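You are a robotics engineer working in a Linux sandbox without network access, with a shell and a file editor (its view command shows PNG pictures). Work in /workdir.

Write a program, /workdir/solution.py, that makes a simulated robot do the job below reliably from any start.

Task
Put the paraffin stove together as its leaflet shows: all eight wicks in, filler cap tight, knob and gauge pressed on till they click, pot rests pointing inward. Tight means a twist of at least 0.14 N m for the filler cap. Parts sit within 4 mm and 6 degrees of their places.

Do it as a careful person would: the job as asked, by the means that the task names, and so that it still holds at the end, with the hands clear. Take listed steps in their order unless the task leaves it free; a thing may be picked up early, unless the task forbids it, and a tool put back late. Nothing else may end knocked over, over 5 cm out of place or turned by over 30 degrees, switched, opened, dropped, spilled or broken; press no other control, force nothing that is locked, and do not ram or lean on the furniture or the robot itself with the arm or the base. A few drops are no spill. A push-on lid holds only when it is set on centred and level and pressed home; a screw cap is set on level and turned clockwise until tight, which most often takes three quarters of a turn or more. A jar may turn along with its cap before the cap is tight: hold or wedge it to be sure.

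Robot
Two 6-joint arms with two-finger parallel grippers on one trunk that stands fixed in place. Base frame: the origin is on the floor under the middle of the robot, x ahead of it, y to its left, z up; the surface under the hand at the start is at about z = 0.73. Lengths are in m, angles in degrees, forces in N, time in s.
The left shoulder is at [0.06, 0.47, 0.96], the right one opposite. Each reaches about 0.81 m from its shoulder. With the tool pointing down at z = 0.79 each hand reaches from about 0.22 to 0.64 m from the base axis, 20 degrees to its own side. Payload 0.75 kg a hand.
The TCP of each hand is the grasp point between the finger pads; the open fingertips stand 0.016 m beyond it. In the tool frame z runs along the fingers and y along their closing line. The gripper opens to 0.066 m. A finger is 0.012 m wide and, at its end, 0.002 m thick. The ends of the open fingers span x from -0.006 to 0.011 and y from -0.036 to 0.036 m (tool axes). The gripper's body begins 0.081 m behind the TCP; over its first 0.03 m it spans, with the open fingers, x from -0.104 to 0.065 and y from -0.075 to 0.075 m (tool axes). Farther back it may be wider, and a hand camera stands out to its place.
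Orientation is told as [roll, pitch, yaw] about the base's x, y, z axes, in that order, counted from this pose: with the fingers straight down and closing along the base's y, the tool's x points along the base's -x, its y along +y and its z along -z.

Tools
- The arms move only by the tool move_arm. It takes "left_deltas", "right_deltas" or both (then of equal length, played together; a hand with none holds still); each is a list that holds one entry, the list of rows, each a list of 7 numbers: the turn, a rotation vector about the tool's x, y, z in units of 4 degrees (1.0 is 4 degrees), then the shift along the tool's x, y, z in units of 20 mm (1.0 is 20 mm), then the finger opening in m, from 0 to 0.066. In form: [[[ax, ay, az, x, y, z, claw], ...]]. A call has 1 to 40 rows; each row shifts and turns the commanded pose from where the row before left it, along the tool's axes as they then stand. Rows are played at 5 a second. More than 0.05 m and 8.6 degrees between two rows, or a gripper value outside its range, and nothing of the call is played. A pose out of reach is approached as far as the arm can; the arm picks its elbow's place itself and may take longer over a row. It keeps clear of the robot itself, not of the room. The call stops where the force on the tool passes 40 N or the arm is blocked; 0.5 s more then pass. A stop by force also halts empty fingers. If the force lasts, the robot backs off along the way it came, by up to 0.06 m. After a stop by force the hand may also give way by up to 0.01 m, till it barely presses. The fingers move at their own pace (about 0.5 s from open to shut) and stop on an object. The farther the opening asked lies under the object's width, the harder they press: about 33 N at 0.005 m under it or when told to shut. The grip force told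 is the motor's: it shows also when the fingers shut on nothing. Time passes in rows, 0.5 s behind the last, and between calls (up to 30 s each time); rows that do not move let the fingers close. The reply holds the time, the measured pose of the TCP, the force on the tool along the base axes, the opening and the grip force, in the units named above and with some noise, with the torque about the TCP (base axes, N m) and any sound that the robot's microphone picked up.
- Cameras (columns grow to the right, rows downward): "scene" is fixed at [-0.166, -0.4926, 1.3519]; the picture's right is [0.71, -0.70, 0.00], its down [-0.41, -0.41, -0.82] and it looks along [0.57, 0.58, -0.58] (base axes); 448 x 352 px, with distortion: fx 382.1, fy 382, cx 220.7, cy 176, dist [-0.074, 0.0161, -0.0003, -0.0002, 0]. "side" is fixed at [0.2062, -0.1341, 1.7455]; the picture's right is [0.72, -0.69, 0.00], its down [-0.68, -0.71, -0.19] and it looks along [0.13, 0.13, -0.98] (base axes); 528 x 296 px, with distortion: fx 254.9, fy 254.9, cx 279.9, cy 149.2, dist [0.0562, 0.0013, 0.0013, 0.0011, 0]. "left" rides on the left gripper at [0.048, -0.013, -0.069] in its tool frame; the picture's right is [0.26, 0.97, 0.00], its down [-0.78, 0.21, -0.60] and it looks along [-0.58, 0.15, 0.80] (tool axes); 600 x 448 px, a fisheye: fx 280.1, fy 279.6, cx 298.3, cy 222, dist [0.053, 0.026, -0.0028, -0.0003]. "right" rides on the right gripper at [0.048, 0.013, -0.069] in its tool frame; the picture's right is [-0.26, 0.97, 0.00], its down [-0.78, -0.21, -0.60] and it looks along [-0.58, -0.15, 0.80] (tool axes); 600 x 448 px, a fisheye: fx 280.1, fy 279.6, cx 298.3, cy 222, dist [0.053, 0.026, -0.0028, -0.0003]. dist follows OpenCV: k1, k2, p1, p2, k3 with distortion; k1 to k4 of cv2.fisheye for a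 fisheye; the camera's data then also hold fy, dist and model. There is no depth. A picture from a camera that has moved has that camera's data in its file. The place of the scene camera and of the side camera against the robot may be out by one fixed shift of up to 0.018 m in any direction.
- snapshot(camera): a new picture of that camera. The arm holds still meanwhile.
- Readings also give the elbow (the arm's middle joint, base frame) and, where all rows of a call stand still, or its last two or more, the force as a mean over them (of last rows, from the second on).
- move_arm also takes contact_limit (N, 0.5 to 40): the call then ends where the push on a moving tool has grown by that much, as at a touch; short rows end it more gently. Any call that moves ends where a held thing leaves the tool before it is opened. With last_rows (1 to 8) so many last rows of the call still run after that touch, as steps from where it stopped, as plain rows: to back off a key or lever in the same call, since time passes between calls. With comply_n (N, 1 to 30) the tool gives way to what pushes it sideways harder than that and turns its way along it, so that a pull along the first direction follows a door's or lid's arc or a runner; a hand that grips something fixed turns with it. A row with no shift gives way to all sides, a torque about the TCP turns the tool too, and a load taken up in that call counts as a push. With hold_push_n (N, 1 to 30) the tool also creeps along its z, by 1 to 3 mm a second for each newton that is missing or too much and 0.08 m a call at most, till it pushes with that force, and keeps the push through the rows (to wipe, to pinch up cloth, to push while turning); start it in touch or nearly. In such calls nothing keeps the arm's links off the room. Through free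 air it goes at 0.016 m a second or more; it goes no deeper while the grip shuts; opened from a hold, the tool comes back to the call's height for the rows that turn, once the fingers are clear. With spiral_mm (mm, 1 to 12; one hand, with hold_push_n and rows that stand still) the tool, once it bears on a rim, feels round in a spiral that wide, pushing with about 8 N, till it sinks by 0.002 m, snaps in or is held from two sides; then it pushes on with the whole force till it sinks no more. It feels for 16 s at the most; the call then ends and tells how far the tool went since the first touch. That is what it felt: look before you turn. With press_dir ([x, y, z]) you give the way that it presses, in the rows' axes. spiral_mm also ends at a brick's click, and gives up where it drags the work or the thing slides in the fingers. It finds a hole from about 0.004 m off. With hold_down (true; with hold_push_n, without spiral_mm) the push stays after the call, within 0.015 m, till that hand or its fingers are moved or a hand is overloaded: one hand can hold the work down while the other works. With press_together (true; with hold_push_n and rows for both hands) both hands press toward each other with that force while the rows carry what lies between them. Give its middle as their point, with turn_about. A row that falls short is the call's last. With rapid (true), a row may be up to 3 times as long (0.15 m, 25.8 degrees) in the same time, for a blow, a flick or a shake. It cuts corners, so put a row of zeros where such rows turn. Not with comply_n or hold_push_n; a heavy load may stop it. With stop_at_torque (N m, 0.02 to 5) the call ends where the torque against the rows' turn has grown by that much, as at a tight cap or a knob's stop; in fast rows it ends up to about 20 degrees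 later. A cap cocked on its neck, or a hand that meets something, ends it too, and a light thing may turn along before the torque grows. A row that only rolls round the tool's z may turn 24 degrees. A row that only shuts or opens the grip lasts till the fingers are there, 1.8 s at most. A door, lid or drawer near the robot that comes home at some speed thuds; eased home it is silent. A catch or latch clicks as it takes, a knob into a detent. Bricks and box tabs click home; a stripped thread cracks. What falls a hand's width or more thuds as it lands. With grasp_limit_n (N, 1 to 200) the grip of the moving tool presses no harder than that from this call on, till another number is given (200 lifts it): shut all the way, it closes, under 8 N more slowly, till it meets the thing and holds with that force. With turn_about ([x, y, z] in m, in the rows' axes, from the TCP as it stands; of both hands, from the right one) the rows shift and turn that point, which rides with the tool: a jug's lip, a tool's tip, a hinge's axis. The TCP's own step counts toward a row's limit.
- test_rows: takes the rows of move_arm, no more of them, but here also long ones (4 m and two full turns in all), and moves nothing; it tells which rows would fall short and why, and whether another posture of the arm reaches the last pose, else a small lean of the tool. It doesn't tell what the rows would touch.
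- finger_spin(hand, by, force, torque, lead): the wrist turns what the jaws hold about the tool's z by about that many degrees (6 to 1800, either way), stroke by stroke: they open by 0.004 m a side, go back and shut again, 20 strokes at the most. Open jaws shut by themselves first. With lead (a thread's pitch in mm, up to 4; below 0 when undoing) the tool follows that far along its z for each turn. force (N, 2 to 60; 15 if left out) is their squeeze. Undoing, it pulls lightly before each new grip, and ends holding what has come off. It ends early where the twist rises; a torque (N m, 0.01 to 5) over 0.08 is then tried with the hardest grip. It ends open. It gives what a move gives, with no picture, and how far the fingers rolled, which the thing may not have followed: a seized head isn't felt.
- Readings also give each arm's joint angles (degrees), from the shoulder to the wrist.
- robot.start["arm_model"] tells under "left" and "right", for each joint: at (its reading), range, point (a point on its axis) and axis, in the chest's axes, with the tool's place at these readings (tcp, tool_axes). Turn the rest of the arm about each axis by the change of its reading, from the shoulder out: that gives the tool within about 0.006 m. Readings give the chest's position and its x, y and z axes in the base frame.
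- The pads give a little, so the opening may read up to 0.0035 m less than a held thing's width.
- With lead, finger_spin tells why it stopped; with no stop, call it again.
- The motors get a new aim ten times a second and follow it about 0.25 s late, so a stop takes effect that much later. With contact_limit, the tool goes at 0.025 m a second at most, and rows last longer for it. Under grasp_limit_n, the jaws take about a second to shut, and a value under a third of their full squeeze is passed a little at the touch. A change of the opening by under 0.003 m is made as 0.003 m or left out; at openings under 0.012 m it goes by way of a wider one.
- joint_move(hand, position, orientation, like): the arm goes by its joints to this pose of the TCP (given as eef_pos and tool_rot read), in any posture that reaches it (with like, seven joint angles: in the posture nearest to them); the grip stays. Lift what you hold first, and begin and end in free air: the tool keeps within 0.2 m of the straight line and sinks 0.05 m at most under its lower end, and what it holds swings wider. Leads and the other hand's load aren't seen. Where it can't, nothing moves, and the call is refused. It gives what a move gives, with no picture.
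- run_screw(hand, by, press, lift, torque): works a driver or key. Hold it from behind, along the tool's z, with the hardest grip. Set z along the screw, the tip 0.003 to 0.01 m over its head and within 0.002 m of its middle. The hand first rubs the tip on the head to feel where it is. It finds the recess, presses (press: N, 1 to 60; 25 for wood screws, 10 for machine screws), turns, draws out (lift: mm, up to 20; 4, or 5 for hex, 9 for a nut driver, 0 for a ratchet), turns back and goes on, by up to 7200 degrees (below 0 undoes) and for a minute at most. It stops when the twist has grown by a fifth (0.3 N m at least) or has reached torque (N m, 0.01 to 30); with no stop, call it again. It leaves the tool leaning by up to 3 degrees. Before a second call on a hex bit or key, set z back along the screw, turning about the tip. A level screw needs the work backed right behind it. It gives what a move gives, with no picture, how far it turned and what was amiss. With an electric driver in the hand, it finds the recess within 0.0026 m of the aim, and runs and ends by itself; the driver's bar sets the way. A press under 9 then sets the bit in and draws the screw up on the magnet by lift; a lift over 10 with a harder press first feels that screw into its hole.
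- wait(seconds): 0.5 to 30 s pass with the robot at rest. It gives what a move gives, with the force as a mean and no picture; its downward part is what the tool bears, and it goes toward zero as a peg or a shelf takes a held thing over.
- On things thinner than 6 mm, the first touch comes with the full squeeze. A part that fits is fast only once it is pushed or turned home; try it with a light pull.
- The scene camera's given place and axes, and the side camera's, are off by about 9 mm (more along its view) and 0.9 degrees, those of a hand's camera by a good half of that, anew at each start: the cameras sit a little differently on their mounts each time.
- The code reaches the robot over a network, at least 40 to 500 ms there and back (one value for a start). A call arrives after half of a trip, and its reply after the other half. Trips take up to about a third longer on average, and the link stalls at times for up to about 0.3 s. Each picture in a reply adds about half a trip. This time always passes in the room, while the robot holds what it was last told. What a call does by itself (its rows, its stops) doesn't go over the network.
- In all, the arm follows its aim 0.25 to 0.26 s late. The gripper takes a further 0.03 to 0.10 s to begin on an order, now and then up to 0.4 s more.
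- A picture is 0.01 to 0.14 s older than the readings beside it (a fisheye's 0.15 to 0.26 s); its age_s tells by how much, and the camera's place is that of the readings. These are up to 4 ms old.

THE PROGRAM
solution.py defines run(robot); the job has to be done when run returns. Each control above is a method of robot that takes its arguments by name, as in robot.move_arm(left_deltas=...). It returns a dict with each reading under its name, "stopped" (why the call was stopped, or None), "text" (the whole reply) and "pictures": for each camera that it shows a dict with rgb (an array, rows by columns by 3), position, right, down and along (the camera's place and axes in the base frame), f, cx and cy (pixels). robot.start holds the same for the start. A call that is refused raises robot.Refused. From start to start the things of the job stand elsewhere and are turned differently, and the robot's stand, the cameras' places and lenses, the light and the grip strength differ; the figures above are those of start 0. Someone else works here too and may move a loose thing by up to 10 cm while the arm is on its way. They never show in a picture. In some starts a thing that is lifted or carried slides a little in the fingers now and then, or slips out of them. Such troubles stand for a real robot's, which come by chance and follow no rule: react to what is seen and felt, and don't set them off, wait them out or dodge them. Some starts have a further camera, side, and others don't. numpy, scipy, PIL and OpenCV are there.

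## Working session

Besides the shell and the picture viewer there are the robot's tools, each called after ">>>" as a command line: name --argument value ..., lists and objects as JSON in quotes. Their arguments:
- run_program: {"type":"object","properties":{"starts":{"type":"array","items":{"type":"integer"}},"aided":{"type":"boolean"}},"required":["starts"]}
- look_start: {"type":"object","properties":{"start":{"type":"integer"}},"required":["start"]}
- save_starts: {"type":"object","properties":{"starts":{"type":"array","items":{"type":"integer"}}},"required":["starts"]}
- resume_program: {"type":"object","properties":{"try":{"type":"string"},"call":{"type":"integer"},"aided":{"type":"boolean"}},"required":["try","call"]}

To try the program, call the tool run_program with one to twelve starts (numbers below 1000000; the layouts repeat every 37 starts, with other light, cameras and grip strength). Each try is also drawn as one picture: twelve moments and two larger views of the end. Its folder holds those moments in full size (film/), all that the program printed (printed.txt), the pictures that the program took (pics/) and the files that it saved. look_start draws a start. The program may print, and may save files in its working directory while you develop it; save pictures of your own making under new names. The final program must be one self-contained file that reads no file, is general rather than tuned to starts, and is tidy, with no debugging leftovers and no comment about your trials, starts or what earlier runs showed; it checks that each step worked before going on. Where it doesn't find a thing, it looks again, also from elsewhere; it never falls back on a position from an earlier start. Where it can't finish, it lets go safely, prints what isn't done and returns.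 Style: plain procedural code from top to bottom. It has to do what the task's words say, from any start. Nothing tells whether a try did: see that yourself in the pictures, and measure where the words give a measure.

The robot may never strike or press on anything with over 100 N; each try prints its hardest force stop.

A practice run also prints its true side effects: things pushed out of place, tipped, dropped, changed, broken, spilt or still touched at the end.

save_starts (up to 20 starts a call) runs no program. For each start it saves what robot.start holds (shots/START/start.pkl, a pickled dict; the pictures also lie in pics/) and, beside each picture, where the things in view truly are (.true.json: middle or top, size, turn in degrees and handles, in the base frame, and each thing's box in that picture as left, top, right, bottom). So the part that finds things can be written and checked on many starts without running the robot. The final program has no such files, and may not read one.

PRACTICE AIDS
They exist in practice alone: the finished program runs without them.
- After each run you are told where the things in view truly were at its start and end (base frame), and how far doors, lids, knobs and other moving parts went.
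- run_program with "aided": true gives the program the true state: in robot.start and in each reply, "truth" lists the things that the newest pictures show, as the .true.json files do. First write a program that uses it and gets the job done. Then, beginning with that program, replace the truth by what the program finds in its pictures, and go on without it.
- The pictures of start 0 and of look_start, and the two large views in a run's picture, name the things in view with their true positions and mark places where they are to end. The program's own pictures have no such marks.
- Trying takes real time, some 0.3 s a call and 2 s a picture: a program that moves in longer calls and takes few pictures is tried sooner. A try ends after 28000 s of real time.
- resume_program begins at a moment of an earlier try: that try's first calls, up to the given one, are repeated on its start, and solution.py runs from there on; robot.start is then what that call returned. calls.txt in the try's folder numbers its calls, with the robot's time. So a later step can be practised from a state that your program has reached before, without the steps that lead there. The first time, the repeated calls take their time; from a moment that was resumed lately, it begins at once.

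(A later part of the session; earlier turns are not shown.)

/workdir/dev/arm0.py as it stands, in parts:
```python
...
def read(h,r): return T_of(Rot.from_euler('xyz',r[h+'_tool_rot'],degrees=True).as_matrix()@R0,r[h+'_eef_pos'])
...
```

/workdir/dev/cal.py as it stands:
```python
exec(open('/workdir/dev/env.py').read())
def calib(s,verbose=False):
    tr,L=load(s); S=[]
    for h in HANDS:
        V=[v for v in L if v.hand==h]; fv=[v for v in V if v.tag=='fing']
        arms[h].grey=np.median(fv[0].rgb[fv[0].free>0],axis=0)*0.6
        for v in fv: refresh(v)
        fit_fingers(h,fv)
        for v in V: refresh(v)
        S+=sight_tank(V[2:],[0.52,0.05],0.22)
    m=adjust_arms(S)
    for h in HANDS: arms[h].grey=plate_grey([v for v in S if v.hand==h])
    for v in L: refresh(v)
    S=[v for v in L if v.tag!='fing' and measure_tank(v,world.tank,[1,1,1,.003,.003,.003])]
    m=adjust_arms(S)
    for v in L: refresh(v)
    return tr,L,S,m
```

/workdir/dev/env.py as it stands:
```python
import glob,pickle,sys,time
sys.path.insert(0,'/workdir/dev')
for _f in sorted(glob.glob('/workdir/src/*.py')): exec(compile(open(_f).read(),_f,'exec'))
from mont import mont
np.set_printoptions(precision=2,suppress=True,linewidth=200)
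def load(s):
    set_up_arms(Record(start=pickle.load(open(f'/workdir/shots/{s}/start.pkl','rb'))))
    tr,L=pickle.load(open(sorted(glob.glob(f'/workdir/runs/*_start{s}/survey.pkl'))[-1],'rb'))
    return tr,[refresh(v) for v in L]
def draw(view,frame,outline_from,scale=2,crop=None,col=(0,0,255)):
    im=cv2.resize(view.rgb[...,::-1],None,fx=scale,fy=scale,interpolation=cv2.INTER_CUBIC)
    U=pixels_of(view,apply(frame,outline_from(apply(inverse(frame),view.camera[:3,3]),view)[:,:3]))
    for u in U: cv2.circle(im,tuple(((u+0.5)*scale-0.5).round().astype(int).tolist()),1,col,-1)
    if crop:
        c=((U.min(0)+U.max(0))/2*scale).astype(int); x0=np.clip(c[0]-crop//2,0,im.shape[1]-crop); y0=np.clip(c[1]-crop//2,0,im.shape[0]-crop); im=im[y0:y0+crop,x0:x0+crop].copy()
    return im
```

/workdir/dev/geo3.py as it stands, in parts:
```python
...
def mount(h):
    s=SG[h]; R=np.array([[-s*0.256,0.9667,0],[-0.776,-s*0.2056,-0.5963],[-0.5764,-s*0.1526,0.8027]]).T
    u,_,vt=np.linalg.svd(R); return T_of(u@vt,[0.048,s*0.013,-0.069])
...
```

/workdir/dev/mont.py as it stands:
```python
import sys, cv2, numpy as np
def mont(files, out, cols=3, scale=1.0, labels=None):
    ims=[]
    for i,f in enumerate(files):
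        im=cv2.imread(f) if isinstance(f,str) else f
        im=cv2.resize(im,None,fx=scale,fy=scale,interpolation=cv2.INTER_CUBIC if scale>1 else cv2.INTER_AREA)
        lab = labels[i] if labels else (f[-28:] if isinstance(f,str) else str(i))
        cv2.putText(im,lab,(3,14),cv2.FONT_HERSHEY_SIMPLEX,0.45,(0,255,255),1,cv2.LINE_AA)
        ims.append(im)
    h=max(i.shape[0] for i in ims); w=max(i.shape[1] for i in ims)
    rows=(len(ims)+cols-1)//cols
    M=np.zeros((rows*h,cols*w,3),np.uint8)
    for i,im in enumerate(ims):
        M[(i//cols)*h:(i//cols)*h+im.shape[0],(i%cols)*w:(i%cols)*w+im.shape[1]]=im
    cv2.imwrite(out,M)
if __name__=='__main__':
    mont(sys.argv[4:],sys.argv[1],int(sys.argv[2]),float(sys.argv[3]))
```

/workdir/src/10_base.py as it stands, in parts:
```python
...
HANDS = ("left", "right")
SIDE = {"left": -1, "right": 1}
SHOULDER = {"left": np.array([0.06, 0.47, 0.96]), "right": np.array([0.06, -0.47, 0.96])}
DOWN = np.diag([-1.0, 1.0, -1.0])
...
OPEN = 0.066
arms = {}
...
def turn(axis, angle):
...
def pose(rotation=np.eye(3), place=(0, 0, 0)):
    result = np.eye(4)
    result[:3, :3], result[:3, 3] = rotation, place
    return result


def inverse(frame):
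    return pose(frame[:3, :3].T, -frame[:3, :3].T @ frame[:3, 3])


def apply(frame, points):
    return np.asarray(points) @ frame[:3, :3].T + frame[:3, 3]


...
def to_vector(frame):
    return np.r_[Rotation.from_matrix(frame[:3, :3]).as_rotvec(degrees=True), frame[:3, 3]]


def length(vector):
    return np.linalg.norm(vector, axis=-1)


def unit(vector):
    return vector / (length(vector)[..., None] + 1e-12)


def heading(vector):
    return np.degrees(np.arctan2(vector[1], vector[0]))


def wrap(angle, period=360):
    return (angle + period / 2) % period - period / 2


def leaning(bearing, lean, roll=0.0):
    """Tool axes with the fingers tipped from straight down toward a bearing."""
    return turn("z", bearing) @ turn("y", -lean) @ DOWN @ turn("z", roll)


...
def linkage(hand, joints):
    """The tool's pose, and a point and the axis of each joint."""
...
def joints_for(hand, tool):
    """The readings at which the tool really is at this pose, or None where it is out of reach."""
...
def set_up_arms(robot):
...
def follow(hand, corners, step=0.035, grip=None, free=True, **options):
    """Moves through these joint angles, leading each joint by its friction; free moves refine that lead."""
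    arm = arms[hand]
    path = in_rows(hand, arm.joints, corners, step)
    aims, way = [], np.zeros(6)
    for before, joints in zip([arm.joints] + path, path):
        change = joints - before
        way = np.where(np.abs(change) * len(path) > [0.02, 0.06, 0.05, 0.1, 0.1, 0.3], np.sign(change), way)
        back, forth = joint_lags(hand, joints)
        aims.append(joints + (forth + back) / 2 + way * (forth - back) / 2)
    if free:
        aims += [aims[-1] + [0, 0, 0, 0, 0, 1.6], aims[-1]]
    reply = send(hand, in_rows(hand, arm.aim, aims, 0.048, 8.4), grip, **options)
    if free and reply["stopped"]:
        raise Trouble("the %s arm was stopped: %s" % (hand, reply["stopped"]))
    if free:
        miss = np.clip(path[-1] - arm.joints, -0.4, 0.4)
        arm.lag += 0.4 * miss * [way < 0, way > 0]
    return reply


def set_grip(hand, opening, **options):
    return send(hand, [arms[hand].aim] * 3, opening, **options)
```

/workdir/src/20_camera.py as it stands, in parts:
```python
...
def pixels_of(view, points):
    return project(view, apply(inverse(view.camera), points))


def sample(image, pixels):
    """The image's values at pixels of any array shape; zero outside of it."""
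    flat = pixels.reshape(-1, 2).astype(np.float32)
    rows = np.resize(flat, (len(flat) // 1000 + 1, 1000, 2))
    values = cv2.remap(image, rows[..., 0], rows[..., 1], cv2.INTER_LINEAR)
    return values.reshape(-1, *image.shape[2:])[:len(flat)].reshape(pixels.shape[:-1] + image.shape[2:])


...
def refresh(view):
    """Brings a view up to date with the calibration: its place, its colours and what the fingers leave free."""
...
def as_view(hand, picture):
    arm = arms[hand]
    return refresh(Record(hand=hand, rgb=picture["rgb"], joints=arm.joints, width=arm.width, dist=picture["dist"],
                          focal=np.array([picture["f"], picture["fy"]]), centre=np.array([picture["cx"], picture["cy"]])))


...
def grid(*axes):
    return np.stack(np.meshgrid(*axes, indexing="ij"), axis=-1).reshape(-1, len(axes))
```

View /workdir/v/a.png

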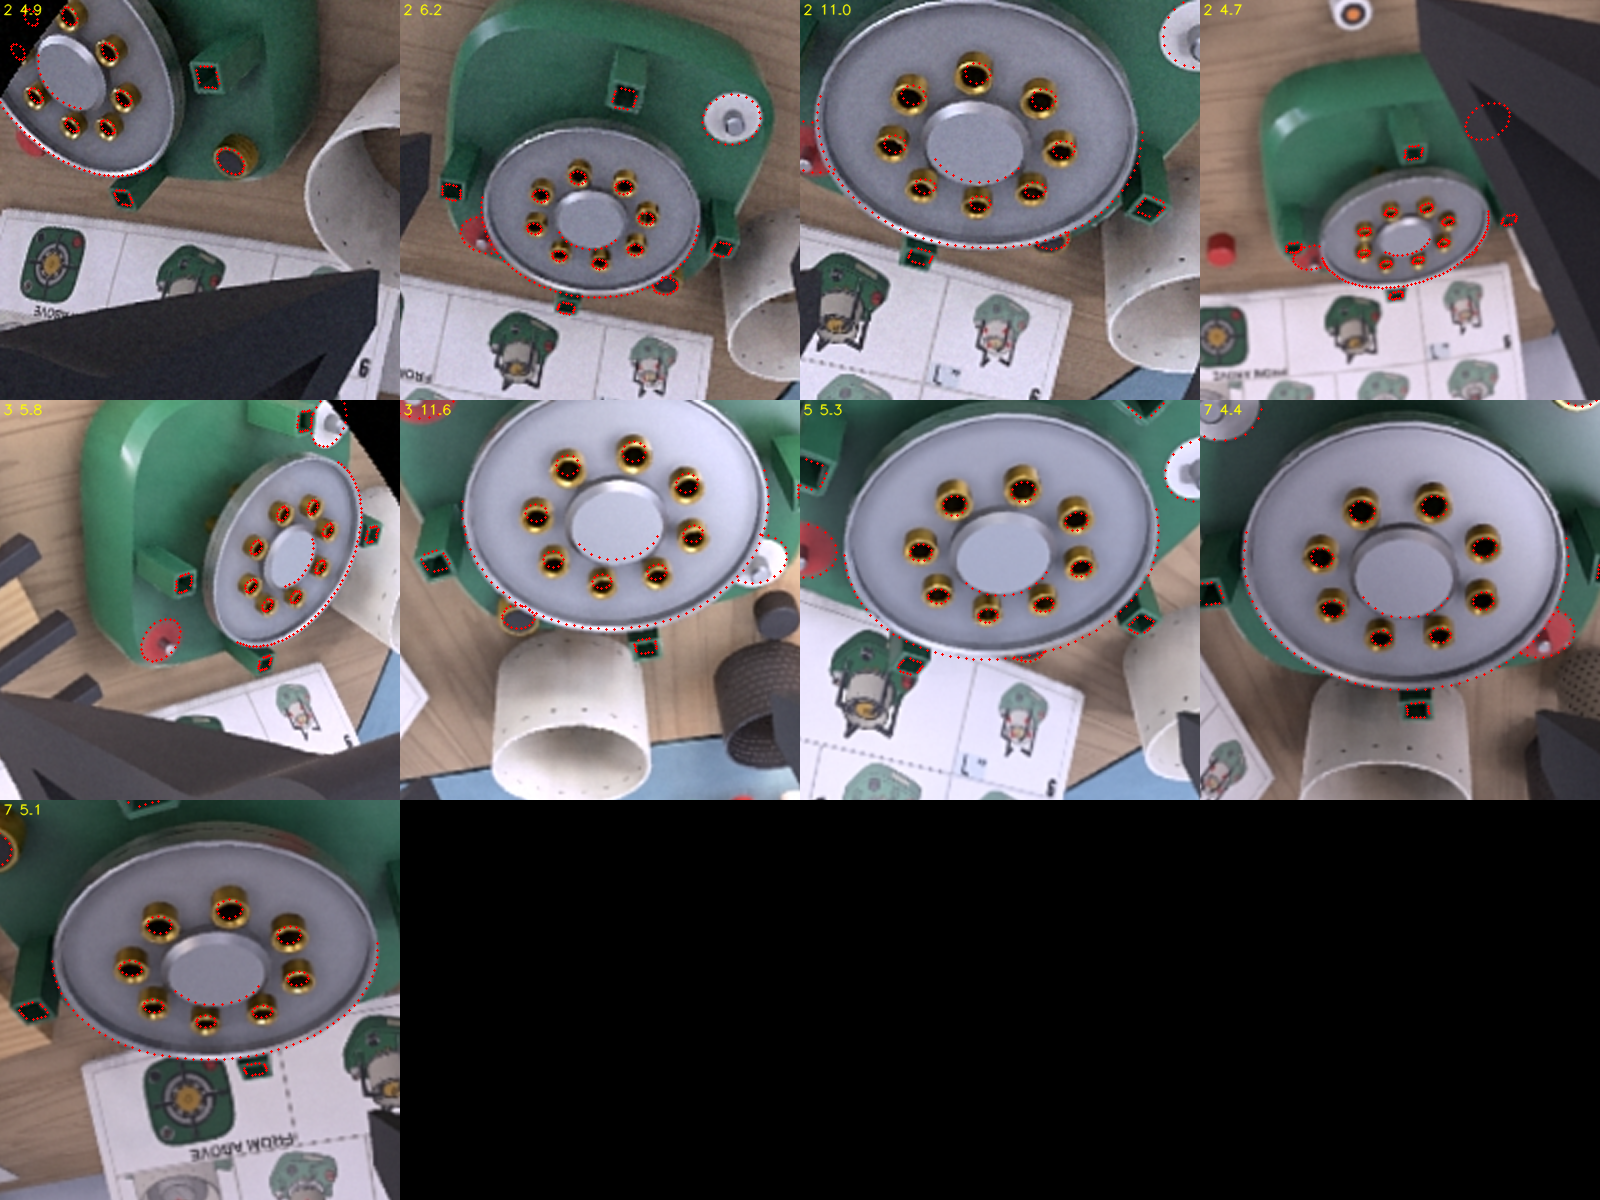

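```bash
cd /workdir && cat > dev/t1.py <<'EOF'
exec(open('/workdir/dev/env.py').read())
np.set_printoptions(precision=5,suppress=True)
for h in HANDS:
  E=[]
  for s in range(37):
    st=pickle.load(open(f'shots/{s}/start.pkl','rb')); set_up_arms(Record(start=st))
    p=st['pictures'][h]; C=pose(np.array([p['right'],p['down'],p['along']]).T,p['position'])
    if s==0: print({k:v for k,v in p.items() if k!='rgb'})
    e=to_vector(inverse(linkage(h,arms[h].joints)[0]@arms[h].mount)@C); E.append(e*[1,1,1,1e3,1e3,1e3])
  print(h,np.mean(E,0),np.std(E,0))
print(st['left_eef_pos'],st['left_tool_rot'],st['left_joint angles'])
EOF
python dev/t1.py
```

```text
{'position': array([0.3001, 0.054 , 1.0927]), 'right': array([-0.2541,  0.9671,  0.0152]), 'down': array([0.7816, 0.1959, 0.5923]), 'along': array([ 0.5699,  0.1623, -0.8055]), 'f': 280.1, 'cx': 298.3, 'cy': 222.0, 'fy': 279.6, 'dist': array([ 0.053 ,  0.026 , -0.0028, -0.0003]), 'model': 'fisheye', 'age_s': 0.181}
left [-0.01997 -0.0065   0.01324  0.29224  0.14072  0.60343] [0.04974 0.05566 0.05583 0.35032 0.30112 1.0892 ]
{'position': array([ 0.2985, -0.2223,  1.1651]), 'right': array([ 0.256 ,  0.9667, -0.0071]), 'down': array([ 0.7784, -0.2018,  0.5944]), 'along': array([ 0.5732, -0.1576, -0.8042]), 'f': 280.1, 'cx': 298.3, 'cy': 222.0, 'fy': 279.6, 'dist': array([ 0.053 ,  0.026 , -0.0028, -0.0003]), 'model': 'fisheye', 'age_s': 0.167}
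right [-0.02512 -0.0044   0.00519 -0.35535  0.42767 -0.05164] [0.06281 0.05042 0.0481  0.39975 0.32456 0.28258]
[0.2747, 0.0943, 1.0828] [0.7, 0.3, -0.1] [60.3, 16.0, 0.0, 64.4, 0.0, 100.5, 60.1]
```

```bash
cd /workdir && python - <<'EOF'
s=open('src/10_base.py').read()
s=s.replace("aims += [aims[-1] + [0, 0, 0, 0, 0, 1.6], aims[-1]]","aims += [aims[-1] + [0, 0, 0, 0, 0, 1.6]] + [aims[-1]] * 4")
open('src/10_base.py','w').write(s)
EOF
cat > dev/collect.py <<'EOF'
import sys,pickle,glob
for _f in sorted(glob.glob('/workdir/src/[123]*.py')): exec(compile(open(_f).read(),_f,'exec'))
def home(h): return pose(DOWN,[0.24,-SIDE[h]*0.40,1.08])
def view_pose(h,c,dist,roll,side,lean0):
    az=heading(c-SHOULDER[h])
    for lean in range(lean0,60,3):
        R=turn('z',az+side)@turn('y',-lean)@turn('z',-side)@DOWN@turn('z',roll)
        cam=c-dist*R@[-0.2,0,0.98]; T=pose(R,cam-R@arms[h].mount[:3,3]); q=joints_for(h,T)
        if q is not None and q[2]>32 and T[2,3]>0.95 and T[0,3]<0.56: return q
def run(robot):
    set_up_arms(robot); log=[]
    def shot(h,tag):
        r=robot.snapshot(camera=h); v=as_view(h,r['pictures'][h]); v.tag=tag; v.truth=r['truth']; v.pic={k:x for k,x in r['pictures'][h].items() if k!='rgb'}
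        del v.colour,v.shades,v.free; log.append(v)
    T=[t for t in robot.start['truth'] if t['name']=='stove tank'][0]; c=np.array(T['centre'])*[1,1,0]+[0,0,0.83]
    follow('right',[joints_for('right',home('right'))])
    for h in HANDS:
        s=-SIDE[h]
        follow(h,[joints_for(h,pose(leaning(0,50),[0.42,s*0.25,1.08]))]); shot(h,'fing')
        set_grip(h,0.04); shot(h,'fing'); set_grip(h,OPEN)
        for x,y,lean in ((0.52,0.30,12),(0.42,0.30,0),(0.29,0.28,0),(0.29,0.04,0),(0.39,0.05,8),(0.46,0.08,20)):
            q=joints_for(h,pose(leaning(0,lean),[x,s*y,1.02]))
            if q is None: print('no',h,x,y); continue
            follow(h,[q]); shot(h,'survey')
        for roll,side,lean in ((-120,0,6),(-50,60,20),(0,0,30),(50,-60,20),(120,0,6)):
            q=next((q for q in (view_pose(h,c,d,roll,side*k,lean) for k in (1,0.6,0.2) for d in (0.24,0.28,0.33,0.38)) if q is not None),None)
            if q is None: print('no view',h,roll); continue
            follow(h,[q]); shot(h,'tank')
        follow(h,[joints_for(h,home(h))])
    pickle.dump((robot.start['truth'],log),open('survey.pkl','wb'))
EOF
rm -f runs/011_start*/survey.pkl; df -h . | tail -1
```

```text
/dev/vda        252G  2.9G   79G   4% /
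```

>>> run_program --starts '[0,1,2,3,4,5,6,7,8,9,10,11]' --aided true

```text
start 0: the program ran to its end; ended at 107 s after 57 calls; force stops 0; side effects: none; picture: runs/012_start0/film.png
truly, at the start (base frame, m): stove tank middle [0.543, -0.045, 0.78], turned -81.0 degrees; stove wick middle [0.316, -0.146, 0.767], turned -22.0 degrees; stove wick middle [0.349, -0.16, 0.767], turned -22.0 degrees; stove wick middle [0.302, -0.179, 0.767], turned -22.0 degrees; stove wick middle [0.335, -0.193, 0.767], turned -22.0 degrees; stove wick middle [0.288, -0.212, 0.767], turned -22.0 degrees; stove wick middle [0.322, -0.226, 0.767], turned -22.0 degrees; stove wick middle [0.275, -0.246, 0.767], turned -22.0 degrees; stove wick middle [0.308, -0.259, 0.767], turned -22.0 degrees; inner sleeve middle [0.288, 0.235, 0.767], turned -102.0 degrees; outer sleeve middle [0.408, 0.17, 0.764], turned 109.0 degrees; heat shield middle [0.574, 0.218, 0.774], turned -134.0 degrees; flame spreader middle [0.288, 0.158, 0.743], turned -2.0 degrees; pot rest middle [0.498, -0.266, 0.819], turned -75.0 degrees; pot rest middle [0.539, -0.255, 0.819], turned -75.0 degrees; pot rest middle [0.579, -0.243, 0.819], turned -75.0 degrees
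truly, at the end (base frame, m): stove tank middle [0.543, -0.045, 0.78], turned -81.0 degrees; stove wick middle [0.316, -0.146, 0.767], turned -22.0 degrees; stove wick middle [0.349, -0.16, 0.767], turned -22.0 degrees; stove wick middle [0.302, -0.179, 0.767], turned -22.0 degrees; stove wick middle [0.335, -0.193, 0.767], turned -22.0 degrees; stove wick middle [0.288, -0.212, 0.767], turned -22.0 degrees; stove wick middle [0.322, -0.226, 0.767], turned -22.0 degrees; stove wick middle [0.275, -0.246, 0.767], turned -22.0 degrees; stove wick middle [0.308, -0.259, 0.767], turned -22.0 degrees; inner sleeve middle [0.288, 0.235, 0.767], turned -102.0 degrees; outer sleeve middle [0.408, 0.17, 0.764], turned 109.0 degrees; heat shield middle [0.574, 0.218, 0.774], turned -134.0 degrees; flame spreader middle [0.288, 0.158, 0.743], turned -2.0 degrees; pot rest middle [0.498, -0.266, 0.819], turned -75.0 degrees; pot rest middle [0.539, -0.255, 0.819], turned -75.0 degrees; pot rest middle [0.579, -0.243, 0.819], turned -75.0 degrees

start 1: the program ran to its end; ended at 102 s after 57 calls; force stops 0; side effects: none; picture: runs/012_start1/film.png
truly, at the start (base frame, m): stove tank middle [0.593, 0.03, 0.78], turned -75.0 degrees; stove wick middle [0.369, -0.152, 0.767], turned 18.0 degrees; stove wick middle [0.403, -0.141, 0.767], turned 18.0 degrees; stove wick middle [0.381, -0.186, 0.767], turned 18.0 degrees; stove wick middle [0.415, -0.175, 0.767], turned 18.0 degrees; stove wick middle [0.392, -0.221, 0.767], turned 18.0 degrees; stove wick middle [0.426, -0.209, 0.767], turned 18.0 degrees; stove wick middle [0.403, -0.255, 0.767], turned 18.0 degrees; stove wick middle [0.437, -0.243, 0.767], turned 18.0 degrees; inner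 sleeve middle [0.308, 0.228, 0.767], turned 97.0 degrees; outer sleeve middle [0.403, 0.249, 0.764], turned -97.0 degrees; heat shield middle [0.685, 0.244, 0.774], turned 1.0 degrees; flame spreader middle [0.412, 0.073, 0.743], turned -131.0 degrees; pot rest middle [0.51, -0.175, 0.819], turned -85.0 degrees; pot rest middle [0.552, -0.171, 0.819], turned -85.0 degrees; pot rest middle [0.594, -0.167, 0.819], turned -85.0 degrees
truly, at the end (base frame, m): stove tank middle [0.593, 0.03, 0.78], turned -75.0 degrees; stove wick middle [0.369, -0.152, 0.767], turned 18.0 degrees; stove wick middle [0.403, -0.141, 0.767], turned 18.0 degrees; stove wick middle [0.381, -0.186, 0.767], turned 18.0 degrees; stove wick middle [0.415, -0.175, 0.767], turned 18.0 degrees; stove wick middle [0.392, -0.221, 0.767], turned 18.0 degrees; stove wick middle [0.426, -0.209, 0.767], turned 18.0 degrees; stove wick middle [0.403, -0.255, 0.767], turned 18.0 degrees; stove wick middle [0.437, -0.243, 0.767], turned 18.0 degrees; inner sleeve middle [0.308, 0.228, 0.767], turned 97.0 degrees; outer sleeve middle [0.403, 0.249, 0.764], turned -97.0 degrees; heat shield middle [0.685, 0.244, 0.774], turned 1.0 degrees; flame spreader middle [0.412, 0.073, 0.743], turned -131.0 degrees; pot rest middle [0.51, -0.175, 0.819], turned -85.0 degrees; pot rest middle [0.552, -0.171, 0.819], turned -85.0 degrees; pot rest middle [0.594, -0.167, 0.819], turned -85.0 degrees

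start 2: the program ran to its end; ended at 119 s after 57 calls; force stops 0; side effects: none; picture: runs/012_start2/film.png
truly, at the start (base frame, m): stove tank middle [0.564, 0.057, 0.78], turned 91.0 degrees; stove wick middle [0.356, -0.105, 0.767], turned -1.0 degrees; stove wick middle [0.392, -0.105, 0.767], turned -1.0 degrees; stove wick middle [0.355, -0.141, 0.767], turned -1.0 degrees; stove wick middle [0.391, -0.141, 0.767], turned -1.0 degrees; stove wick middle [0.355, -0.177, 0.767], turned -1.0 degrees; stove wick middle [0.391, -0.177, 0.767], turned -1.0 degrees; stove wick middle [0.354, -0.213, 0.767], turned -1.0 degrees; stove wick middle [0.39, -0.213, 0.767], turned -1.0 degrees; inner sleeve middle [0.389, 0.293, 0.767], turned -1.0 degrees; outer sleeve middle [0.492, 0.262, 0.764], turned 5.0 degrees; heat shield middle [0.64, 0.242, 0.774], turned 5.0 degrees; flame spreader middle [0.387, 0.192, 0.743], turned 132.0 degrees; pot rest middle [0.522, -0.23, 0.819], turned -88.0 degrees; pot rest middle [0.564, -0.229, 0.819], turned -88.0 degrees; pot rest middle [0.606, -0.227, 0.819], turned -88.0 degrees
truly, at the end (base frame, m): stove tank middle [0.564, 0.057, 0.78], turned 91.0 degrees; stove wick middle [0.356, -0.105, 0.767], turned -1.0 degrees; stove wick middle [0.392, -0.105, 0.767], turned -1.0 degrees; stove wick middle [0.355, -0.141, 0.767], turned -1.0 degrees; stove wick middle [0.391, -0.141, 0.767], turned -1.0 degrees; stove wick middle [0.355, -0.177, 0.767], turned -1.0 degrees; stove wick middle [0.391, -0.177, 0.767], turned -1.0 degrees; stove wick middle [0.354, -0.213, 0.767], turned -1.0 degrees; stove wick middle [0.39, -0.213, 0.767], turned -1.0 degrees; inner sleeve middle [0.389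, 0.293, 0.767], turned -1.0 degrees; outer sleeve middle [0.492, 0.262, 0.764], turned 5.0 degrees; heat shield middle [0.64, 0.242, 0.774], turned 5.0 degrees; flame spreader middle [0.387, 0.192, 0.743], turned 132.0 degrees; pot rest middle [0.522, -0.23, 0.819], turned -88.0 degrees; pot rest middle [0.564, -0.229, 0.819], turned -88.0 degrees; pot rest middle [0.606, -0.227, 0.819], turned -88.0 degrees

start 3: the program ran to its end; ended at 110 s after 57 calls; force stops 0; side effects: none; picture: runs/012_start3/film.png
truly, at the start (base frame, m): stove tank middle [0.522, 0.017, 0.78], turned 91.0 degrees; stove wick middle [0.285, -0.081, 0.767], turned 19.0 degrees; stove wick middle [0.319, -0.069, 0.767], turned 19.0 degrees; stove wick middle [0.297, -0.115, 0.767], turned 19.0 degrees; stove wick middle [0.331, -0.103, 0.767], turned 19.0 degrees; stove wick middle [0.309, -0.149, 0.767], turned 19.0 degrees; stove wick middle [0.343, -0.137, 0.767], turned 19.0 degrees; stove wick middle [0.321, -0.183, 0.767], turned 19.0 degrees; stove wick middle [0.355, -0.171, 0.767], turned 19.0 degrees; inner sleeve middle [0.281, 0.227, 0.767], turned 89.0 degrees; outer sleeve middle [0.43, 0.255, 0.764], turned 0.0 degrees; heat shield middle [0.592, 0.227, 0.774], turned -117.0 degrees; flame spreader middle [0.309, 0.124, 0.743], turned 160.0 degrees; pot rest middle [0.458, -0.223, 0.819], turned -70.0 degrees; pot rest middle [0.497, -0.208, 0.819], turned -70.0 degrees; pot rest middle [0.536, -0.194, 0.819], turned -70.0 degrees
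truly, at the end (base frame, m): stove tank middle [0.522, 0.017, 0.78], turned 91.0 degrees; stove wick middle [0.285, -0.081, 0.767], turned 19.0 degrees; stove wick middle [0.319, -0.069, 0.767], turned 19.0 degrees; stove wick middle [0.297, -0.115, 0.767], turned 19.0 degrees; stove wick middle [0.331, -0.103, 0.767], turned 19.0 degrees; stove wick middle [0.309, -0.149, 0.767], turned 19.0 degrees; stove wick middle [0.343, -0.137, 0.767], turned 19.0 degrees; stove wick middle [0.321, -0.183, 0.767], turned 19.0 degrees; stove wick middle [0.355, -0.171, 0.767], turned 19.0 degrees; inner sleeve middle [0.281, 0.227, 0.767], turned 89.0 degrees; outer sleeve middle [0.43, 0.255, 0.764], turned 0.0 degrees; heat shield middle [0.592, 0.227, 0.774], turned -117.0 degrees; flame spreader middle [0.309, 0.124, 0.743], turned 160.0 degrees; pot rest middle [0.458, -0.223, 0.819], turned -70.0 degrees; pot rest middle [0.497, -0.208, 0.819], turned -70.0 degrees; pot rest middle [0.536, -0.194, 0.819], turned -70.0 degrees

start 4: the program ran to its end; ended at 119 s after 57 calls; force stops 0; side effects: none; picture: runs/012_start4/film.png
truly, at the start (base frame, m): stove tank middle [0.489, -0.016, 0.78], turned -84.0 degrees; stove wick middle [0.295, -0.227, 0.767], turned 35.0 degrees; stove wick middle [0.324, -0.206, 0.767], turned 35.0 degrees; stove wick middle [0.316, -0.256, 0.767], turned 35.0 degrees; stove wick middle [0.345, -0.236, 0.767], turned 35.0 degrees; stove wick middle [0.337, -0.286, 0.767], turned 35.0 degrees; stove wick middle [0.366, -0.265, 0.767], turned 35.0 degrees; stove wick middle [0.357, -0.315, 0.767], turned 35.0 degrees; stove wick middle [0.387, -0.294, 0.767], turned 35.0 degrees; inner sleeve middle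 [0.283, 0.026, 0.767], turned -106.0 degrees; outer sleeve middle [0.45, 0.235, 0.764], turned 79.0 degrees; heat shield middle [0.592, 0.184, 0.774], turned 81.0 degrees; flame spreader middle [0.286, 0.123, 0.743], turned -177.0 degrees; pot rest middle [0.462, -0.203, 0.819], turned -101.0 degrees; pot rest middle [0.503, -0.21, 0.819], turned -101.0 degrees; pot rest middle [0.545, -0.218, 0.819], turned -101.0 degrees
truly, at the end (base frame, m): stove tank middle [0.489, -0.016, 0.78], turned -84.0 degrees; stove wick middle [0.295, -0.227, 0.767], turned 35.0 degrees; stove wick middle [0.324, -0.206, 0.767], turned 35.0 degrees; stove wick middle [0.316, -0.256, 0.767], turned 35.0 degrees; stove wick middle [0.345, -0.236, 0.767], turned 35.0 degrees; stove wick middle [0.337, -0.286, 0.767], turned 35.0 degrees; stove wick middle [0.366, -0.265, 0.767], turned 35.0 degrees; stove wick middle [0.357, -0.315, 0.767], turned 35.0 degrees; stove wick middle [0.387, -0.294, 0.767], turned 35.0 degrees; inner sleeve middle [0.283, 0.026, 0.767], turned -106.0 degrees; outer sleeve middle [0.45, 0.235, 0.764], turned 79.0 degrees; heat shield middle [0.592, 0.184, 0.774], turned 81.0 degrees; flame spreader middle [0.286, 0.123, 0.743], turned -177.0 degrees; pot rest middle [0.462, -0.203, 0.819], turned -101.0 degrees; pot rest middle [0.503, -0.21, 0.819], turned -101.0 degrees; pot rest middle [0.545, -0.218, 0.819], turned -101.0 degrees

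start 5: the program ran to its end; ended at 108 s after 57 calls; force stops 0; side effects: none; picture: runs/012_start5/film.png
truly, at the start (base frame, m): stove tank middle [0.557, 0.057, 0.78], turned 93.0 degrees; stove wick middle [0.347, -0.064, 0.767], turned -14.0 degrees; stove wick middle [0.382, -0.073, 0.767], turned -14.0 degrees; stove wick middle [0.338, -0.099, 0.767], turned -14.0 degrees; stove wick middle [0.373, -0.108, 0.767], turned -14.0 degrees; stove wick middle [0.329, -0.134, 0.767], turned -14.0 degrees; stove wick middle [0.364, -0.143, 0.767], turned -14.0 degrees; stove wick middle [0.321, -0.169, 0.767], turned -14.0 degrees; stove wick middle [0.356, -0.178, 0.767], turned -14.0 degrees; inner sleeve middle [0.383, 0.016, 0.767], turned -31.0 degrees; outer sleeve middle [0.372, 0.243, 0.764], turned 104.0 degrees; heat shield middle [0.604, 0.305, 0.774], turned 75.0 degrees; flame spreader middle [0.268, 0.252, 0.743], turned -82.0 degrees; pot rest middle [0.468, -0.13, 0.819], turned -113.0 degrees; pot rest middle [0.507, -0.147, 0.819], turned -113.0 degrees; pot rest middle [0.545, -0.163, 0.819], turned -113.0 degrees
truly, at the end (base frame, m): stove tank middle [0.557, 0.057, 0.78], turned 93.0 degrees; stove wick middle [0.347, -0.064, 0.767], turned -14.0 degrees; stove wick middle [0.382, -0.073, 0.767], turned -14.0 degrees; stove wick middle [0.338, -0.099, 0.767], turned -14.0 degrees; stove wick middle [0.373, -0.108, 0.767], turned -14.0 degrees; stove wick middle [0.329, -0.134, 0.767], turned -14.0 degrees; stove wick middle [0.364, -0.143, 0.767], turned -14.0 degrees; stove wick middle [0.321, -0.169, 0.767], turned -14.0 degrees; stove wick middle [0.356, -0.178, 0.767], turned -14.0 degrees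; inner sleeve middle [0.383, 0.016, 0.767], turned -31.0 degrees; outer sleeve middle [0.372, 0.243, 0.764], turned 104.0 degrees; heat shield middle [0.604, 0.305, 0.774], turned 75.0 degrees; flame spreader middle [0.268, 0.252, 0.743], turned -82.0 degrees; pot rest middle [0.468, -0.13, 0.819], turned -113.0 degrees; pot rest middle [0.507, -0.147, 0.819], turned -113.0 degrees; pot rest middle [0.545, -0.163, 0.819], turned -113.0 degrees

start 6: the program ran to its end; ended at 102 s after 57 calls; force stops 0; side effects: none; picture: runs/012_start6/film.png
truly, at the start (base frame, m): stove tank middle [0.505, 0.135, 0.78], turned -90.0 degrees; stove wick middle [0.355, -0.033, 0.767], turned -1.0 degrees; stove wick middle [0.391, -0.034, 0.767], turned -1.0 degrees; stove wick middle [0.354, -0.069, 0.767], turned -1.0 degrees; stove wick middle [0.39, -0.07, 0.767], turned -1.0 degrees; stove wick middle [0.353, -0.105, 0.767], turned -1.0 degrees; stove wick middle [0.389, -0.106, 0.767], turned -1.0 degrees; stove wick middle [0.352, -0.141, 0.767], turned -1.0 degrees; stove wick middle [0.388, -0.142, 0.767], turned -1.0 degrees; inner sleeve middle [0.287, 0.352, 0.767], turned 173.0 degrees; outer sleeve middle [0.388, 0.308, 0.764], turned 2.0 degrees; heat shield middle [0.573, 0.333, 0.774], turned -108.0 degrees; flame spreader middle [0.325, 0.154, 0.743], turned 104.0 degrees; pot rest middle [0.45, -0.056, 0.819], turned -86.0 degrees; pot rest middle [0.491, -0.053, 0.819], turned -86.0 degrees; pot rest middle [0.533, -0.05, 0.819], turned -86.0 degrees
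truly, at the end (base frame, m): stove tank middle [0.505, 0.135, 0.78], turned -90.0 degrees; stove wick middle [0.355, -0.033, 0.767], turned -1.0 degrees; stove wick middle [0.391, -0.034, 0.767], turned -1.0 degrees; stove wick middle [0.354, -0.069, 0.767], turned -1.0 degrees; stove wick middle [0.39, -0.07, 0.767], turned -1.0 degrees; stove wick middle [0.353, -0.105, 0.767], turned -1.0 degrees; stove wick middle [0.389, -0.106, 0.767], turned -1.0 degrees; stove wick middle [0.352, -0.141, 0.767], turned -1.0 degrees; stove wick middle [0.388, -0.142, 0.767], turned -1.0 degrees; inner sleeve middle [0.287, 0.352, 0.767], turned 173.0 degrees; outer sleeve middle [0.388, 0.308, 0.764], turned 2.0 degrees; heat shield middle [0.573, 0.333, 0.774], turned -108.0 degrees; flame spreader middle [0.325, 0.154, 0.743], turned 104.0 degrees; pot rest middle [0.45, -0.056, 0.819], turned -86.0 degrees; pot rest middle [0.491, -0.053, 0.819], turned -86.0 degrees; pot rest middle [0.533, -0.05, 0.819], turned -86.0 degrees

start 7: the program ran to its end; ended at 125 s after 57 calls; force stops 0; side effects: none; picture: runs/012_start7/film.png
truly, at the start (base frame, m): stove tank middle [0.533, 0.001, 0.78], turned -93.0 degrees; stove wick middle [0.313, -0.135, 0.767], turned 17.0 degrees; stove wick middle [0.347, -0.124, 0.767], turned 17.0 degrees; stove wick middle [0.323, -0.169, 0.767], turned 17.0 degrees; stove wick middle [0.358, -0.159, 0.767], turned 17.0 degrees; stove wick middle [0.334, -0.204, 0.767], turned 17.0 degrees; stove wick middle [0.368, -0.193, 0.767], turned 17.0 degrees; stove wick middle [0.345, -0.238, 0.767], turned 17.0 degrees; stove wick middle [0.379, -0.228, 0.767], turned 17.0 degrees; inner sleeve middle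 [0.422, 0.161, 0.767], turned 3.0 degrees; outer sleeve middle [0.421, 0.258, 0.764], turned -15.0 degrees; heat shield middle [0.572, 0.196, 0.774], turned -78.0 degrees; flame spreader middle [0.292, 0.203, 0.743], turned -3.0 degrees; pot rest middle [0.504, -0.207, 0.819], turned -90.0 degrees; pot rest middle [0.546, -0.207, 0.819], turned -90.0 degrees; pot rest middle [0.588, -0.207, 0.819], turned -90.0 degrees
truly, at the end (base frame, m): stove tank middle [0.533, 0.001, 0.78], turned -93.0 degrees; stove wick middle [0.313, -0.135, 0.767], turned 17.0 degrees; stove wick middle [0.347, -0.124, 0.767], turned 17.0 degrees; stove wick middle [0.323, -0.169, 0.767], turned 17.0 degrees; stove wick middle [0.358, -0.159, 0.767], turned 17.0 degrees; stove wick middle [0.334, -0.204, 0.767], turned 17.0 degrees; stove wick middle [0.368, -0.193, 0.767], turned 17.0 degrees; stove wick middle [0.345, -0.238, 0.767], turned 17.0 degrees; stove wick middle [0.379, -0.228, 0.767], turned 17.0 degrees; inner sleeve middle [0.422, 0.161, 0.767], turned 3.0 degrees; outer sleeve middle [0.421, 0.258, 0.764], turned -15.0 degrees; heat shield middle [0.572, 0.196, 0.774], turned -78.0 degrees; flame spreader middle [0.292, 0.203, 0.743], turned -3.0 degrees; pot rest middle [0.504, -0.207, 0.819], turned -90.0 degrees; pot rest middle [0.546, -0.207, 0.819], turned -90.0 degrees; pot rest middle [0.588, -0.207, 0.819], turned -90.0 degrees

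start 8: the program ran to its end; ended at 102 s after 57 calls; force stops 0; side effects: none; picture: runs/012_start8/film.png
truly, at the start (base frame, m): stove tank middle [0.531, 0.029, 0.78], turned -100.0 degrees; stove wick middle [0.313, -0.094, 0.767], turned 5.0 degrees; stove wick middle [0.348, -0.091, 0.767], turned 5.0 degrees; stove wick middle [0.316, -0.13, 0.767], turned 5.0 degrees; stove wick middle [0.352, -0.127, 0.767], turned 5.0 degrees; stove wick middle [0.319, -0.166, 0.767], turned 5.0 degrees; stove wick middle [0.355, -0.163, 0.767], turned 5.0 degrees; stove wick middle [0.322, -0.202, 0.767], turned 5.0 degrees; stove wick middle [0.358, -0.199, 0.767], turned 5.0 degrees; inner sleeve middle [0.298, 0.284, 0.767], turned -7.0 degrees; outer sleeve middle [0.456, 0.226, 0.764], turned 81.0 degrees; heat shield middle [0.6, 0.232, 0.774], turned 0.0 degrees; flame spreader middle [0.346, 0.206, 0.743], turned -1.0 degrees; pot rest middle [0.485, -0.226, 0.819], turned -73.0 degrees; pot rest middle [0.525, -0.214, 0.819], turned -73.0 degrees; pot rest middle [0.566, -0.202, 0.819], turned -73.0 degrees
truly, at the end (base frame, m): stove tank middle [0.531, 0.029, 0.78], turned -100.0 degrees; stove wick middle [0.313, -0.094, 0.767], turned 5.0 degrees; stove wick middle [0.348, -0.091, 0.767], turned 5.0 degrees; stove wick middle [0.316, -0.13, 0.767], turned 5.0 degrees; stove wick middle [0.352, -0.127, 0.767], turned 5.0 degrees; stove wick middle [0.319, -0.166, 0.767], turned 5.0 degrees; stove wick middle [0.355, -0.163, 0.767], turned 5.0 degrees; stove wick middle [0.322, -0.202, 0.767], turned 5.0 degrees; stove wick middle [0.358, -0.199, 0.767], turned 5.0 degrees; inner sleeve middle [0.298, 0.284, 0.767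], turned -7.0 degrees; outer sleeve middle [0.456, 0.226, 0.764], turned 81.0 degrees; heat shield middle [0.6, 0.232, 0.774], turned 0.0 degrees; flame spreader middle [0.346, 0.206, 0.743], turned -1.0 degrees; pot rest middle [0.485, -0.226, 0.819], turned -73.0 degrees; pot rest middle [0.525, -0.214, 0.819], turned -73.0 degrees; pot rest middle [0.566, -0.202, 0.819], turned -73.0 degrees

start 9: the program ran to its end; ended at 100 s after 57 calls; force stops 0; side effects: none; picture: runs/012_start9/film.png
truly, at the start (base frame, m): stove tank middle [0.585, -0.1, 0.78], turned -91.0 degrees; stove wick middle [0.402, -0.149, 0.767], turned 1.0 degrees; stove wick middle [0.438, -0.148, 0.767], turned 1.0 degrees; stove wick middle [0.403, -0.185, 0.767], turned 1.0 degrees; stove wick middle [0.439, -0.184, 0.767], turned 1.0 degrees; stove wick middle [0.403, -0.221, 0.767], turned 1.0 degrees; stove wick middle [0.439, -0.22, 0.767], turned 1.0 degrees; stove wick middle [0.404, -0.257, 0.767], turned 1.0 degrees; stove wick middle [0.44, -0.256, 0.767], turned 1.0 degrees; inner sleeve middle [0.37, 0.174, 0.767], turned -5.0 degrees; outer sleeve middle [0.481, 0.124, 0.764], turned 69.0 degrees; heat shield middle [0.633, 0.122, 0.774], turned 21.0 degrees; flame spreader middle [0.367, 0.021, 0.743], turned -103.0 degrees; pot rest middle [0.514, -0.279, 0.819], turned -98.0 degrees; pot rest middle [0.556, -0.284, 0.819], turned -98.0 degrees; pot rest middle [0.597, -0.29, 0.819], turned -98.0 degrees
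truly, at the end (base frame, m): stove tank middle [0.585, -0.1, 0.78], turned -91.0 degrees; stove wick middle [0.402, -0.149, 0.767], turned 1.0 degrees; stove wick middle [0.438, -0.148, 0.767], turned 1.0 degrees; stove wick middle [0.403, -0.185, 0.767], turned 1.0 degrees; stove wick middle [0.439, -0.184, 0.767], turned 1.0 degrees; stove wick middle [0.403, -0.221, 0.767], turned 1.0 degrees; stove wick middle [0.439, -0.22, 0.767], turned 1.0 degrees; stove wick middle [0.404, -0.257, 0.767], turned 1.0 degrees; stove wick middle [0.44, -0.256, 0.767], turned 1.0 degrees; inner sleeve middle [0.37, 0.174, 0.767], turned -5.0 degrees; outer sleeve middle [0.481, 0.124, 0.764], turned 69.0 degrees; heat shield middle [0.633, 0.122, 0.774], turned 21.0 degrees; flame spreader middle [0.367, 0.021, 0.743], turned -103.0 degrees; pot rest middle [0.514, -0.279, 0.819], turned -98.0 degrees; pot rest middle [0.556, -0.284, 0.819], turned -98.0 degrees; pot rest middle [0.597, -0.29, 0.819], turned -98.0 degrees

start 10: the program ran to its end; ended at 119 s after 57 calls; force stops 0; side effects: none; picture: runs/012_start10/film.png
truly, at the start (base frame, m): stove tank middle [0.584, 0.047, 0.78], turned -98.0 degrees; stove wick middle [0.408, -0.144, 0.767], turned -18.0 degrees; stove wick middle [0.442, -0.155, 0.767], turned -18.0 degrees; stove wick middle [0.397, -0.178, 0.767], turned -18.0 degrees; stove wick middle [0.431, -0.189, 0.767], turned -18.0 degrees; stove wick middle [0.385, -0.212, 0.767], turned -18.0 degrees; stove wick middle [0.42, -0.223, 0.767], turned -18.0 degrees; stove wick middle [0.374, -0.246, 0.767], turned -18.0 degrees; stove wick middle [0.409, -0.258, 0.767], turned -18.0 degrees; inner sleeve middle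 [0.331, 0.276, 0.767], turned 136.0 degrees; outer sleeve middle [0.446, 0.244, 0.764], turned -50.0 degrees; heat shield middle [0.635, 0.285, 0.774], turned -167.0 degrees; flame spreader middle [0.331, 0.182, 0.743], turned -7.0 degrees; pot rest middle [0.524, -0.211, 0.819], turned -85.0 degrees; pot rest middle [0.565, -0.207, 0.819], turned -85.0 degrees; pot rest middle [0.607, -0.204, 0.819], turned -85.0 degrees
truly, at the end (base frame, m): stove tank middle [0.584, 0.047, 0.78], turned -98.0 degrees; stove wick middle [0.408, -0.144, 0.767], turned -18.0 degrees; stove wick middle [0.442, -0.155, 0.767], turned -18.0 degrees; stove wick middle [0.397, -0.178, 0.767], turned -18.0 degrees; stove wick middle [0.431, -0.189, 0.767], turned -18.0 degrees; stove wick middle [0.385, -0.212, 0.767], turned -18.0 degrees; stove wick middle [0.42, -0.223, 0.767], turned -18.0 degrees; stove wick middle [0.374, -0.246, 0.767], turned -18.0 degrees; stove wick middle [0.409, -0.258, 0.767], turned -18.0 degrees; inner sleeve middle [0.331, 0.276, 0.767], turned 136.0 degrees; outer sleeve middle [0.446, 0.244, 0.764], turned -50.0 degrees; heat shield middle [0.635, 0.285, 0.774], turned -167.0 degrees; flame spreader middle [0.331, 0.182, 0.743], turned -7.0 degrees; pot rest middle [0.524, -0.211, 0.819], turned -85.0 degrees; pot rest middle [0.565, -0.207, 0.819], turned -85.0 degrees; pot rest middle [0.607, -0.204, 0.819], turned -85.0 degrees

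start 11: the program ran to its end; ended at 109 s after 57 calls; force stops 0; side effects: none; picture: runs/012_start11/film.png
truly, at the start (base frame, m): stove tank middle [0.568, 0.052, 0.78], turned -91.0 degrees; stove wick middle [0.379, -0.057, 0.767], turned 3.0 degrees; stove wick middle [0.415, -0.055, 0.767], turned 3.0 degrees; stove wick middle [0.381, -0.093, 0.767], turned 3.0 degrees; stove wick middle [0.417, -0.091, 0.767], turned 3.0 degrees; stove wick middle [0.382, -0.129, 0.767], turned 3.0 degrees; stove wick middle [0.418, -0.127, 0.767], turned 3.0 degrees; stove wick middle [0.384, -0.165, 0.767], turned 3.0 degrees; stove wick middle [0.42, -0.163, 0.767], turned 3.0 degrees; inner sleeve middle [0.321, 0.31, 0.767], turned 40.0 degrees; outer sleeve middle [0.435, 0.24, 0.764], turned 3.0 degrees; heat shield middle [0.606, 0.274, 0.774], turned -20.0 degrees; flame spreader middle [0.32, 0.17, 0.743], turned 3.0 degrees; pot rest middle [0.479, -0.128, 0.819], turned -94.0 degrees; pot rest middle [0.521, -0.131, 0.819], turned -94.0 degrees; pot rest middle [0.563, -0.133, 0.819], turned -94.0 degrees
truly, at the end (base frame, m): stove tank middle [0.568, 0.052, 0.78], turned -91.0 degrees; stove wick middle [0.379, -0.057, 0.767], turned 3.0 degrees; stove wick middle [0.415, -0.055, 0.767], turned 3.0 degrees; stove wick middle [0.381, -0.093, 0.767], turned 3.0 degrees; stove wick middle [0.417, -0.091, 0.767], turned 3.0 degrees; stove wick middle [0.382, -0.129, 0.767], turned 3.0 degrees; stove wick middle [0.418, -0.127, 0.767], turned 3.0 degrees; stove wick middle [0.384, -0.165, 0.767], turned 3.0 degrees; stove wick middle [0.42, -0.163, 0.767], turned 3.0 degrees; inner sleeve middle [0.321, 0.31, 0.767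], turned 40.0 degrees; outer sleeve middle [0.435, 0.24, 0.764], turned 3.0 degrees; heat shield middle [0.606, 0.274, 0.774], turned -20.0 degrees; flame spreader middle [0.32, 0.17, 0.743], turned 3.0 degrees; pot rest middle [0.479, -0.128, 0.819], turned -94.0 degrees; pot rest middle [0.521, -0.131, 0.819], turned -94.0 degrees; pot rest middle [0.563, -0.133, 0.819], turned -94.0 degrees
```

```bash
cd /workdir && cat >> dev/cal.py <<'EOF'
import os
def calibrated(s,redo=False):
    f=f'/tmp/cal{s}.pkl'
    if redo or not os.path.exists(f):
        tr,L,S,m=calib(s); pickle.dump((dict(arms),world.tank,m),open(f,'wb')); return tr,L
    tr,L=load(s); a,world.tank,m=pickle.load(open(f,'rb')); arms.update(a)
    return tr,[refresh(v) for v in L]
def topdown(V,z,xs,ys):
    spots=grid(xs,ys,[z]).reshape(len(xs),len(ys),3); C=[]
    for v in V:
        U=pixels_of(v,spots); d=unit(spots-v.camera[:3,3]); w=sample(v.free,U)*(apply(inverse(v.camera),spots)[...,2]>0.02)*d[...,2]**2/length(spots-v.camera[:3,3])**0.2
        C.append((w,sample(np.clip(v.rgb/arms[v.hand].grey*135,0,255).astype(np.uint8),U)))
    b=np.argmax([c[0] for c in C],0); im=np.take_along_axis(np.array([c[1] for c in C]),b[None,...,None],0)[0]
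    return im[::-1,::-1,::-1].copy()
EOF
cat > dev/t1.py <<'EOF'
exec(open('/workdir/dev/cal.py').read())
for s in map(int,sys.argv[1:]):
    tr,L=calibrated(s,True); m=pickle.load(open(f'/tmp/cal{s}.pkl','rb'))[2]
    T=[t for t in tr if t['name']=='stove tank'][0]
    mv=[length(apply(linkage(v.hand,v.joints)[0],[0.048,0.013*SIDE[v.hand],-0.069])-v.pic['position'])*1000 for v in L]
    print(s,len(m),'miss med %.1f'%np.median(m),np.sort(m)[-3:],'tank',(world.tank[:2,3]-T['centre'][:2])*1000,wrap(heading(world.tank[:,0])-T['yaw']).round(2),'moved',np.sort(mv)[[0,12,-2,-1]])
    cv2.imwrite(f'/tmp/top{s}.png',topdown([v for v in L if v.tag!='fing'],TABLE+0.01,np.arange(0.17,0.80,0.0018),np.arange(-0.48,0.46,0.0018)))
EOF
python dev/t1.py 0 1 2 3 4 5 & python dev/t1.py 6 7 8 9 10 11; wait; python dev/mont.py v/a.png 3 1 /tmp/top{0..11}.png
```

```text
6 17 miss med 1.4 [2.22 2.65 3.96] tank [ 0.89 -1.45] -0.21 moved [0.33 0.9  1.18 1.25]
7 17 miss med 1.4 [2.02 2.03 2.57] tank [ 0.01 -1.27] -0.28 moved [0.13 0.4  0.86 0.9 ]
8 19 miss med 1.6 [2.12 2.38 2.56] tank [-0.19 -3.93] -0.08 moved [0.17 0.57 0.89 1.09]
9 16 miss med 1.6 [1.9  1.96 2.31] tank [ 4.7  -2.27] 0.1 moved [0.39 1.12 3.64 3.87]
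10 16 miss med 1.3 [2.5  2.57 2.94] tank [-3.64  1.92] 0.02 moved [0.23 0.59 1.05 1.13]
11 19 miss med 1.6 [2.21 2.61 3.98] tank [-0.02  0.96] 0.31 moved [0.26 0.77 1.08 1.09]
0 19 miss med 1.6 [2.15 2.25 3.11] tank [ 3.38 -1.3 ] 0.19 moved [0.11 0.6  1.05 1.21]
1 18 miss med 1.3 [2.27 2.6  3.2 ] tank [ 5.54 -2.62] -0.42 moved [0.46 0.94 2.58 2.61]
2 17 miss med 1.6 [2.36 2.52 3.5 ] tank [-2.1   0.78] -0.2 moved [0.24 0.51 0.87 0.87]
3 18 miss med 2.0 [3.12 3.89 3.99] tank [7.69 6.25] 0.66 moved [0.17 0.45 0.69 0.71]
4 18 miss med 1.7 [2.54 3.01 4.84] tank [ 3.18 -0.01] 0.54 moved [0.14 0.81 1.15 1.23]
5 19 miss med 1.4 [2.23 3.09 4.18] tank [6.3  4.42] 0.6 moved [0.12 0.41 0.76 1.01]
```

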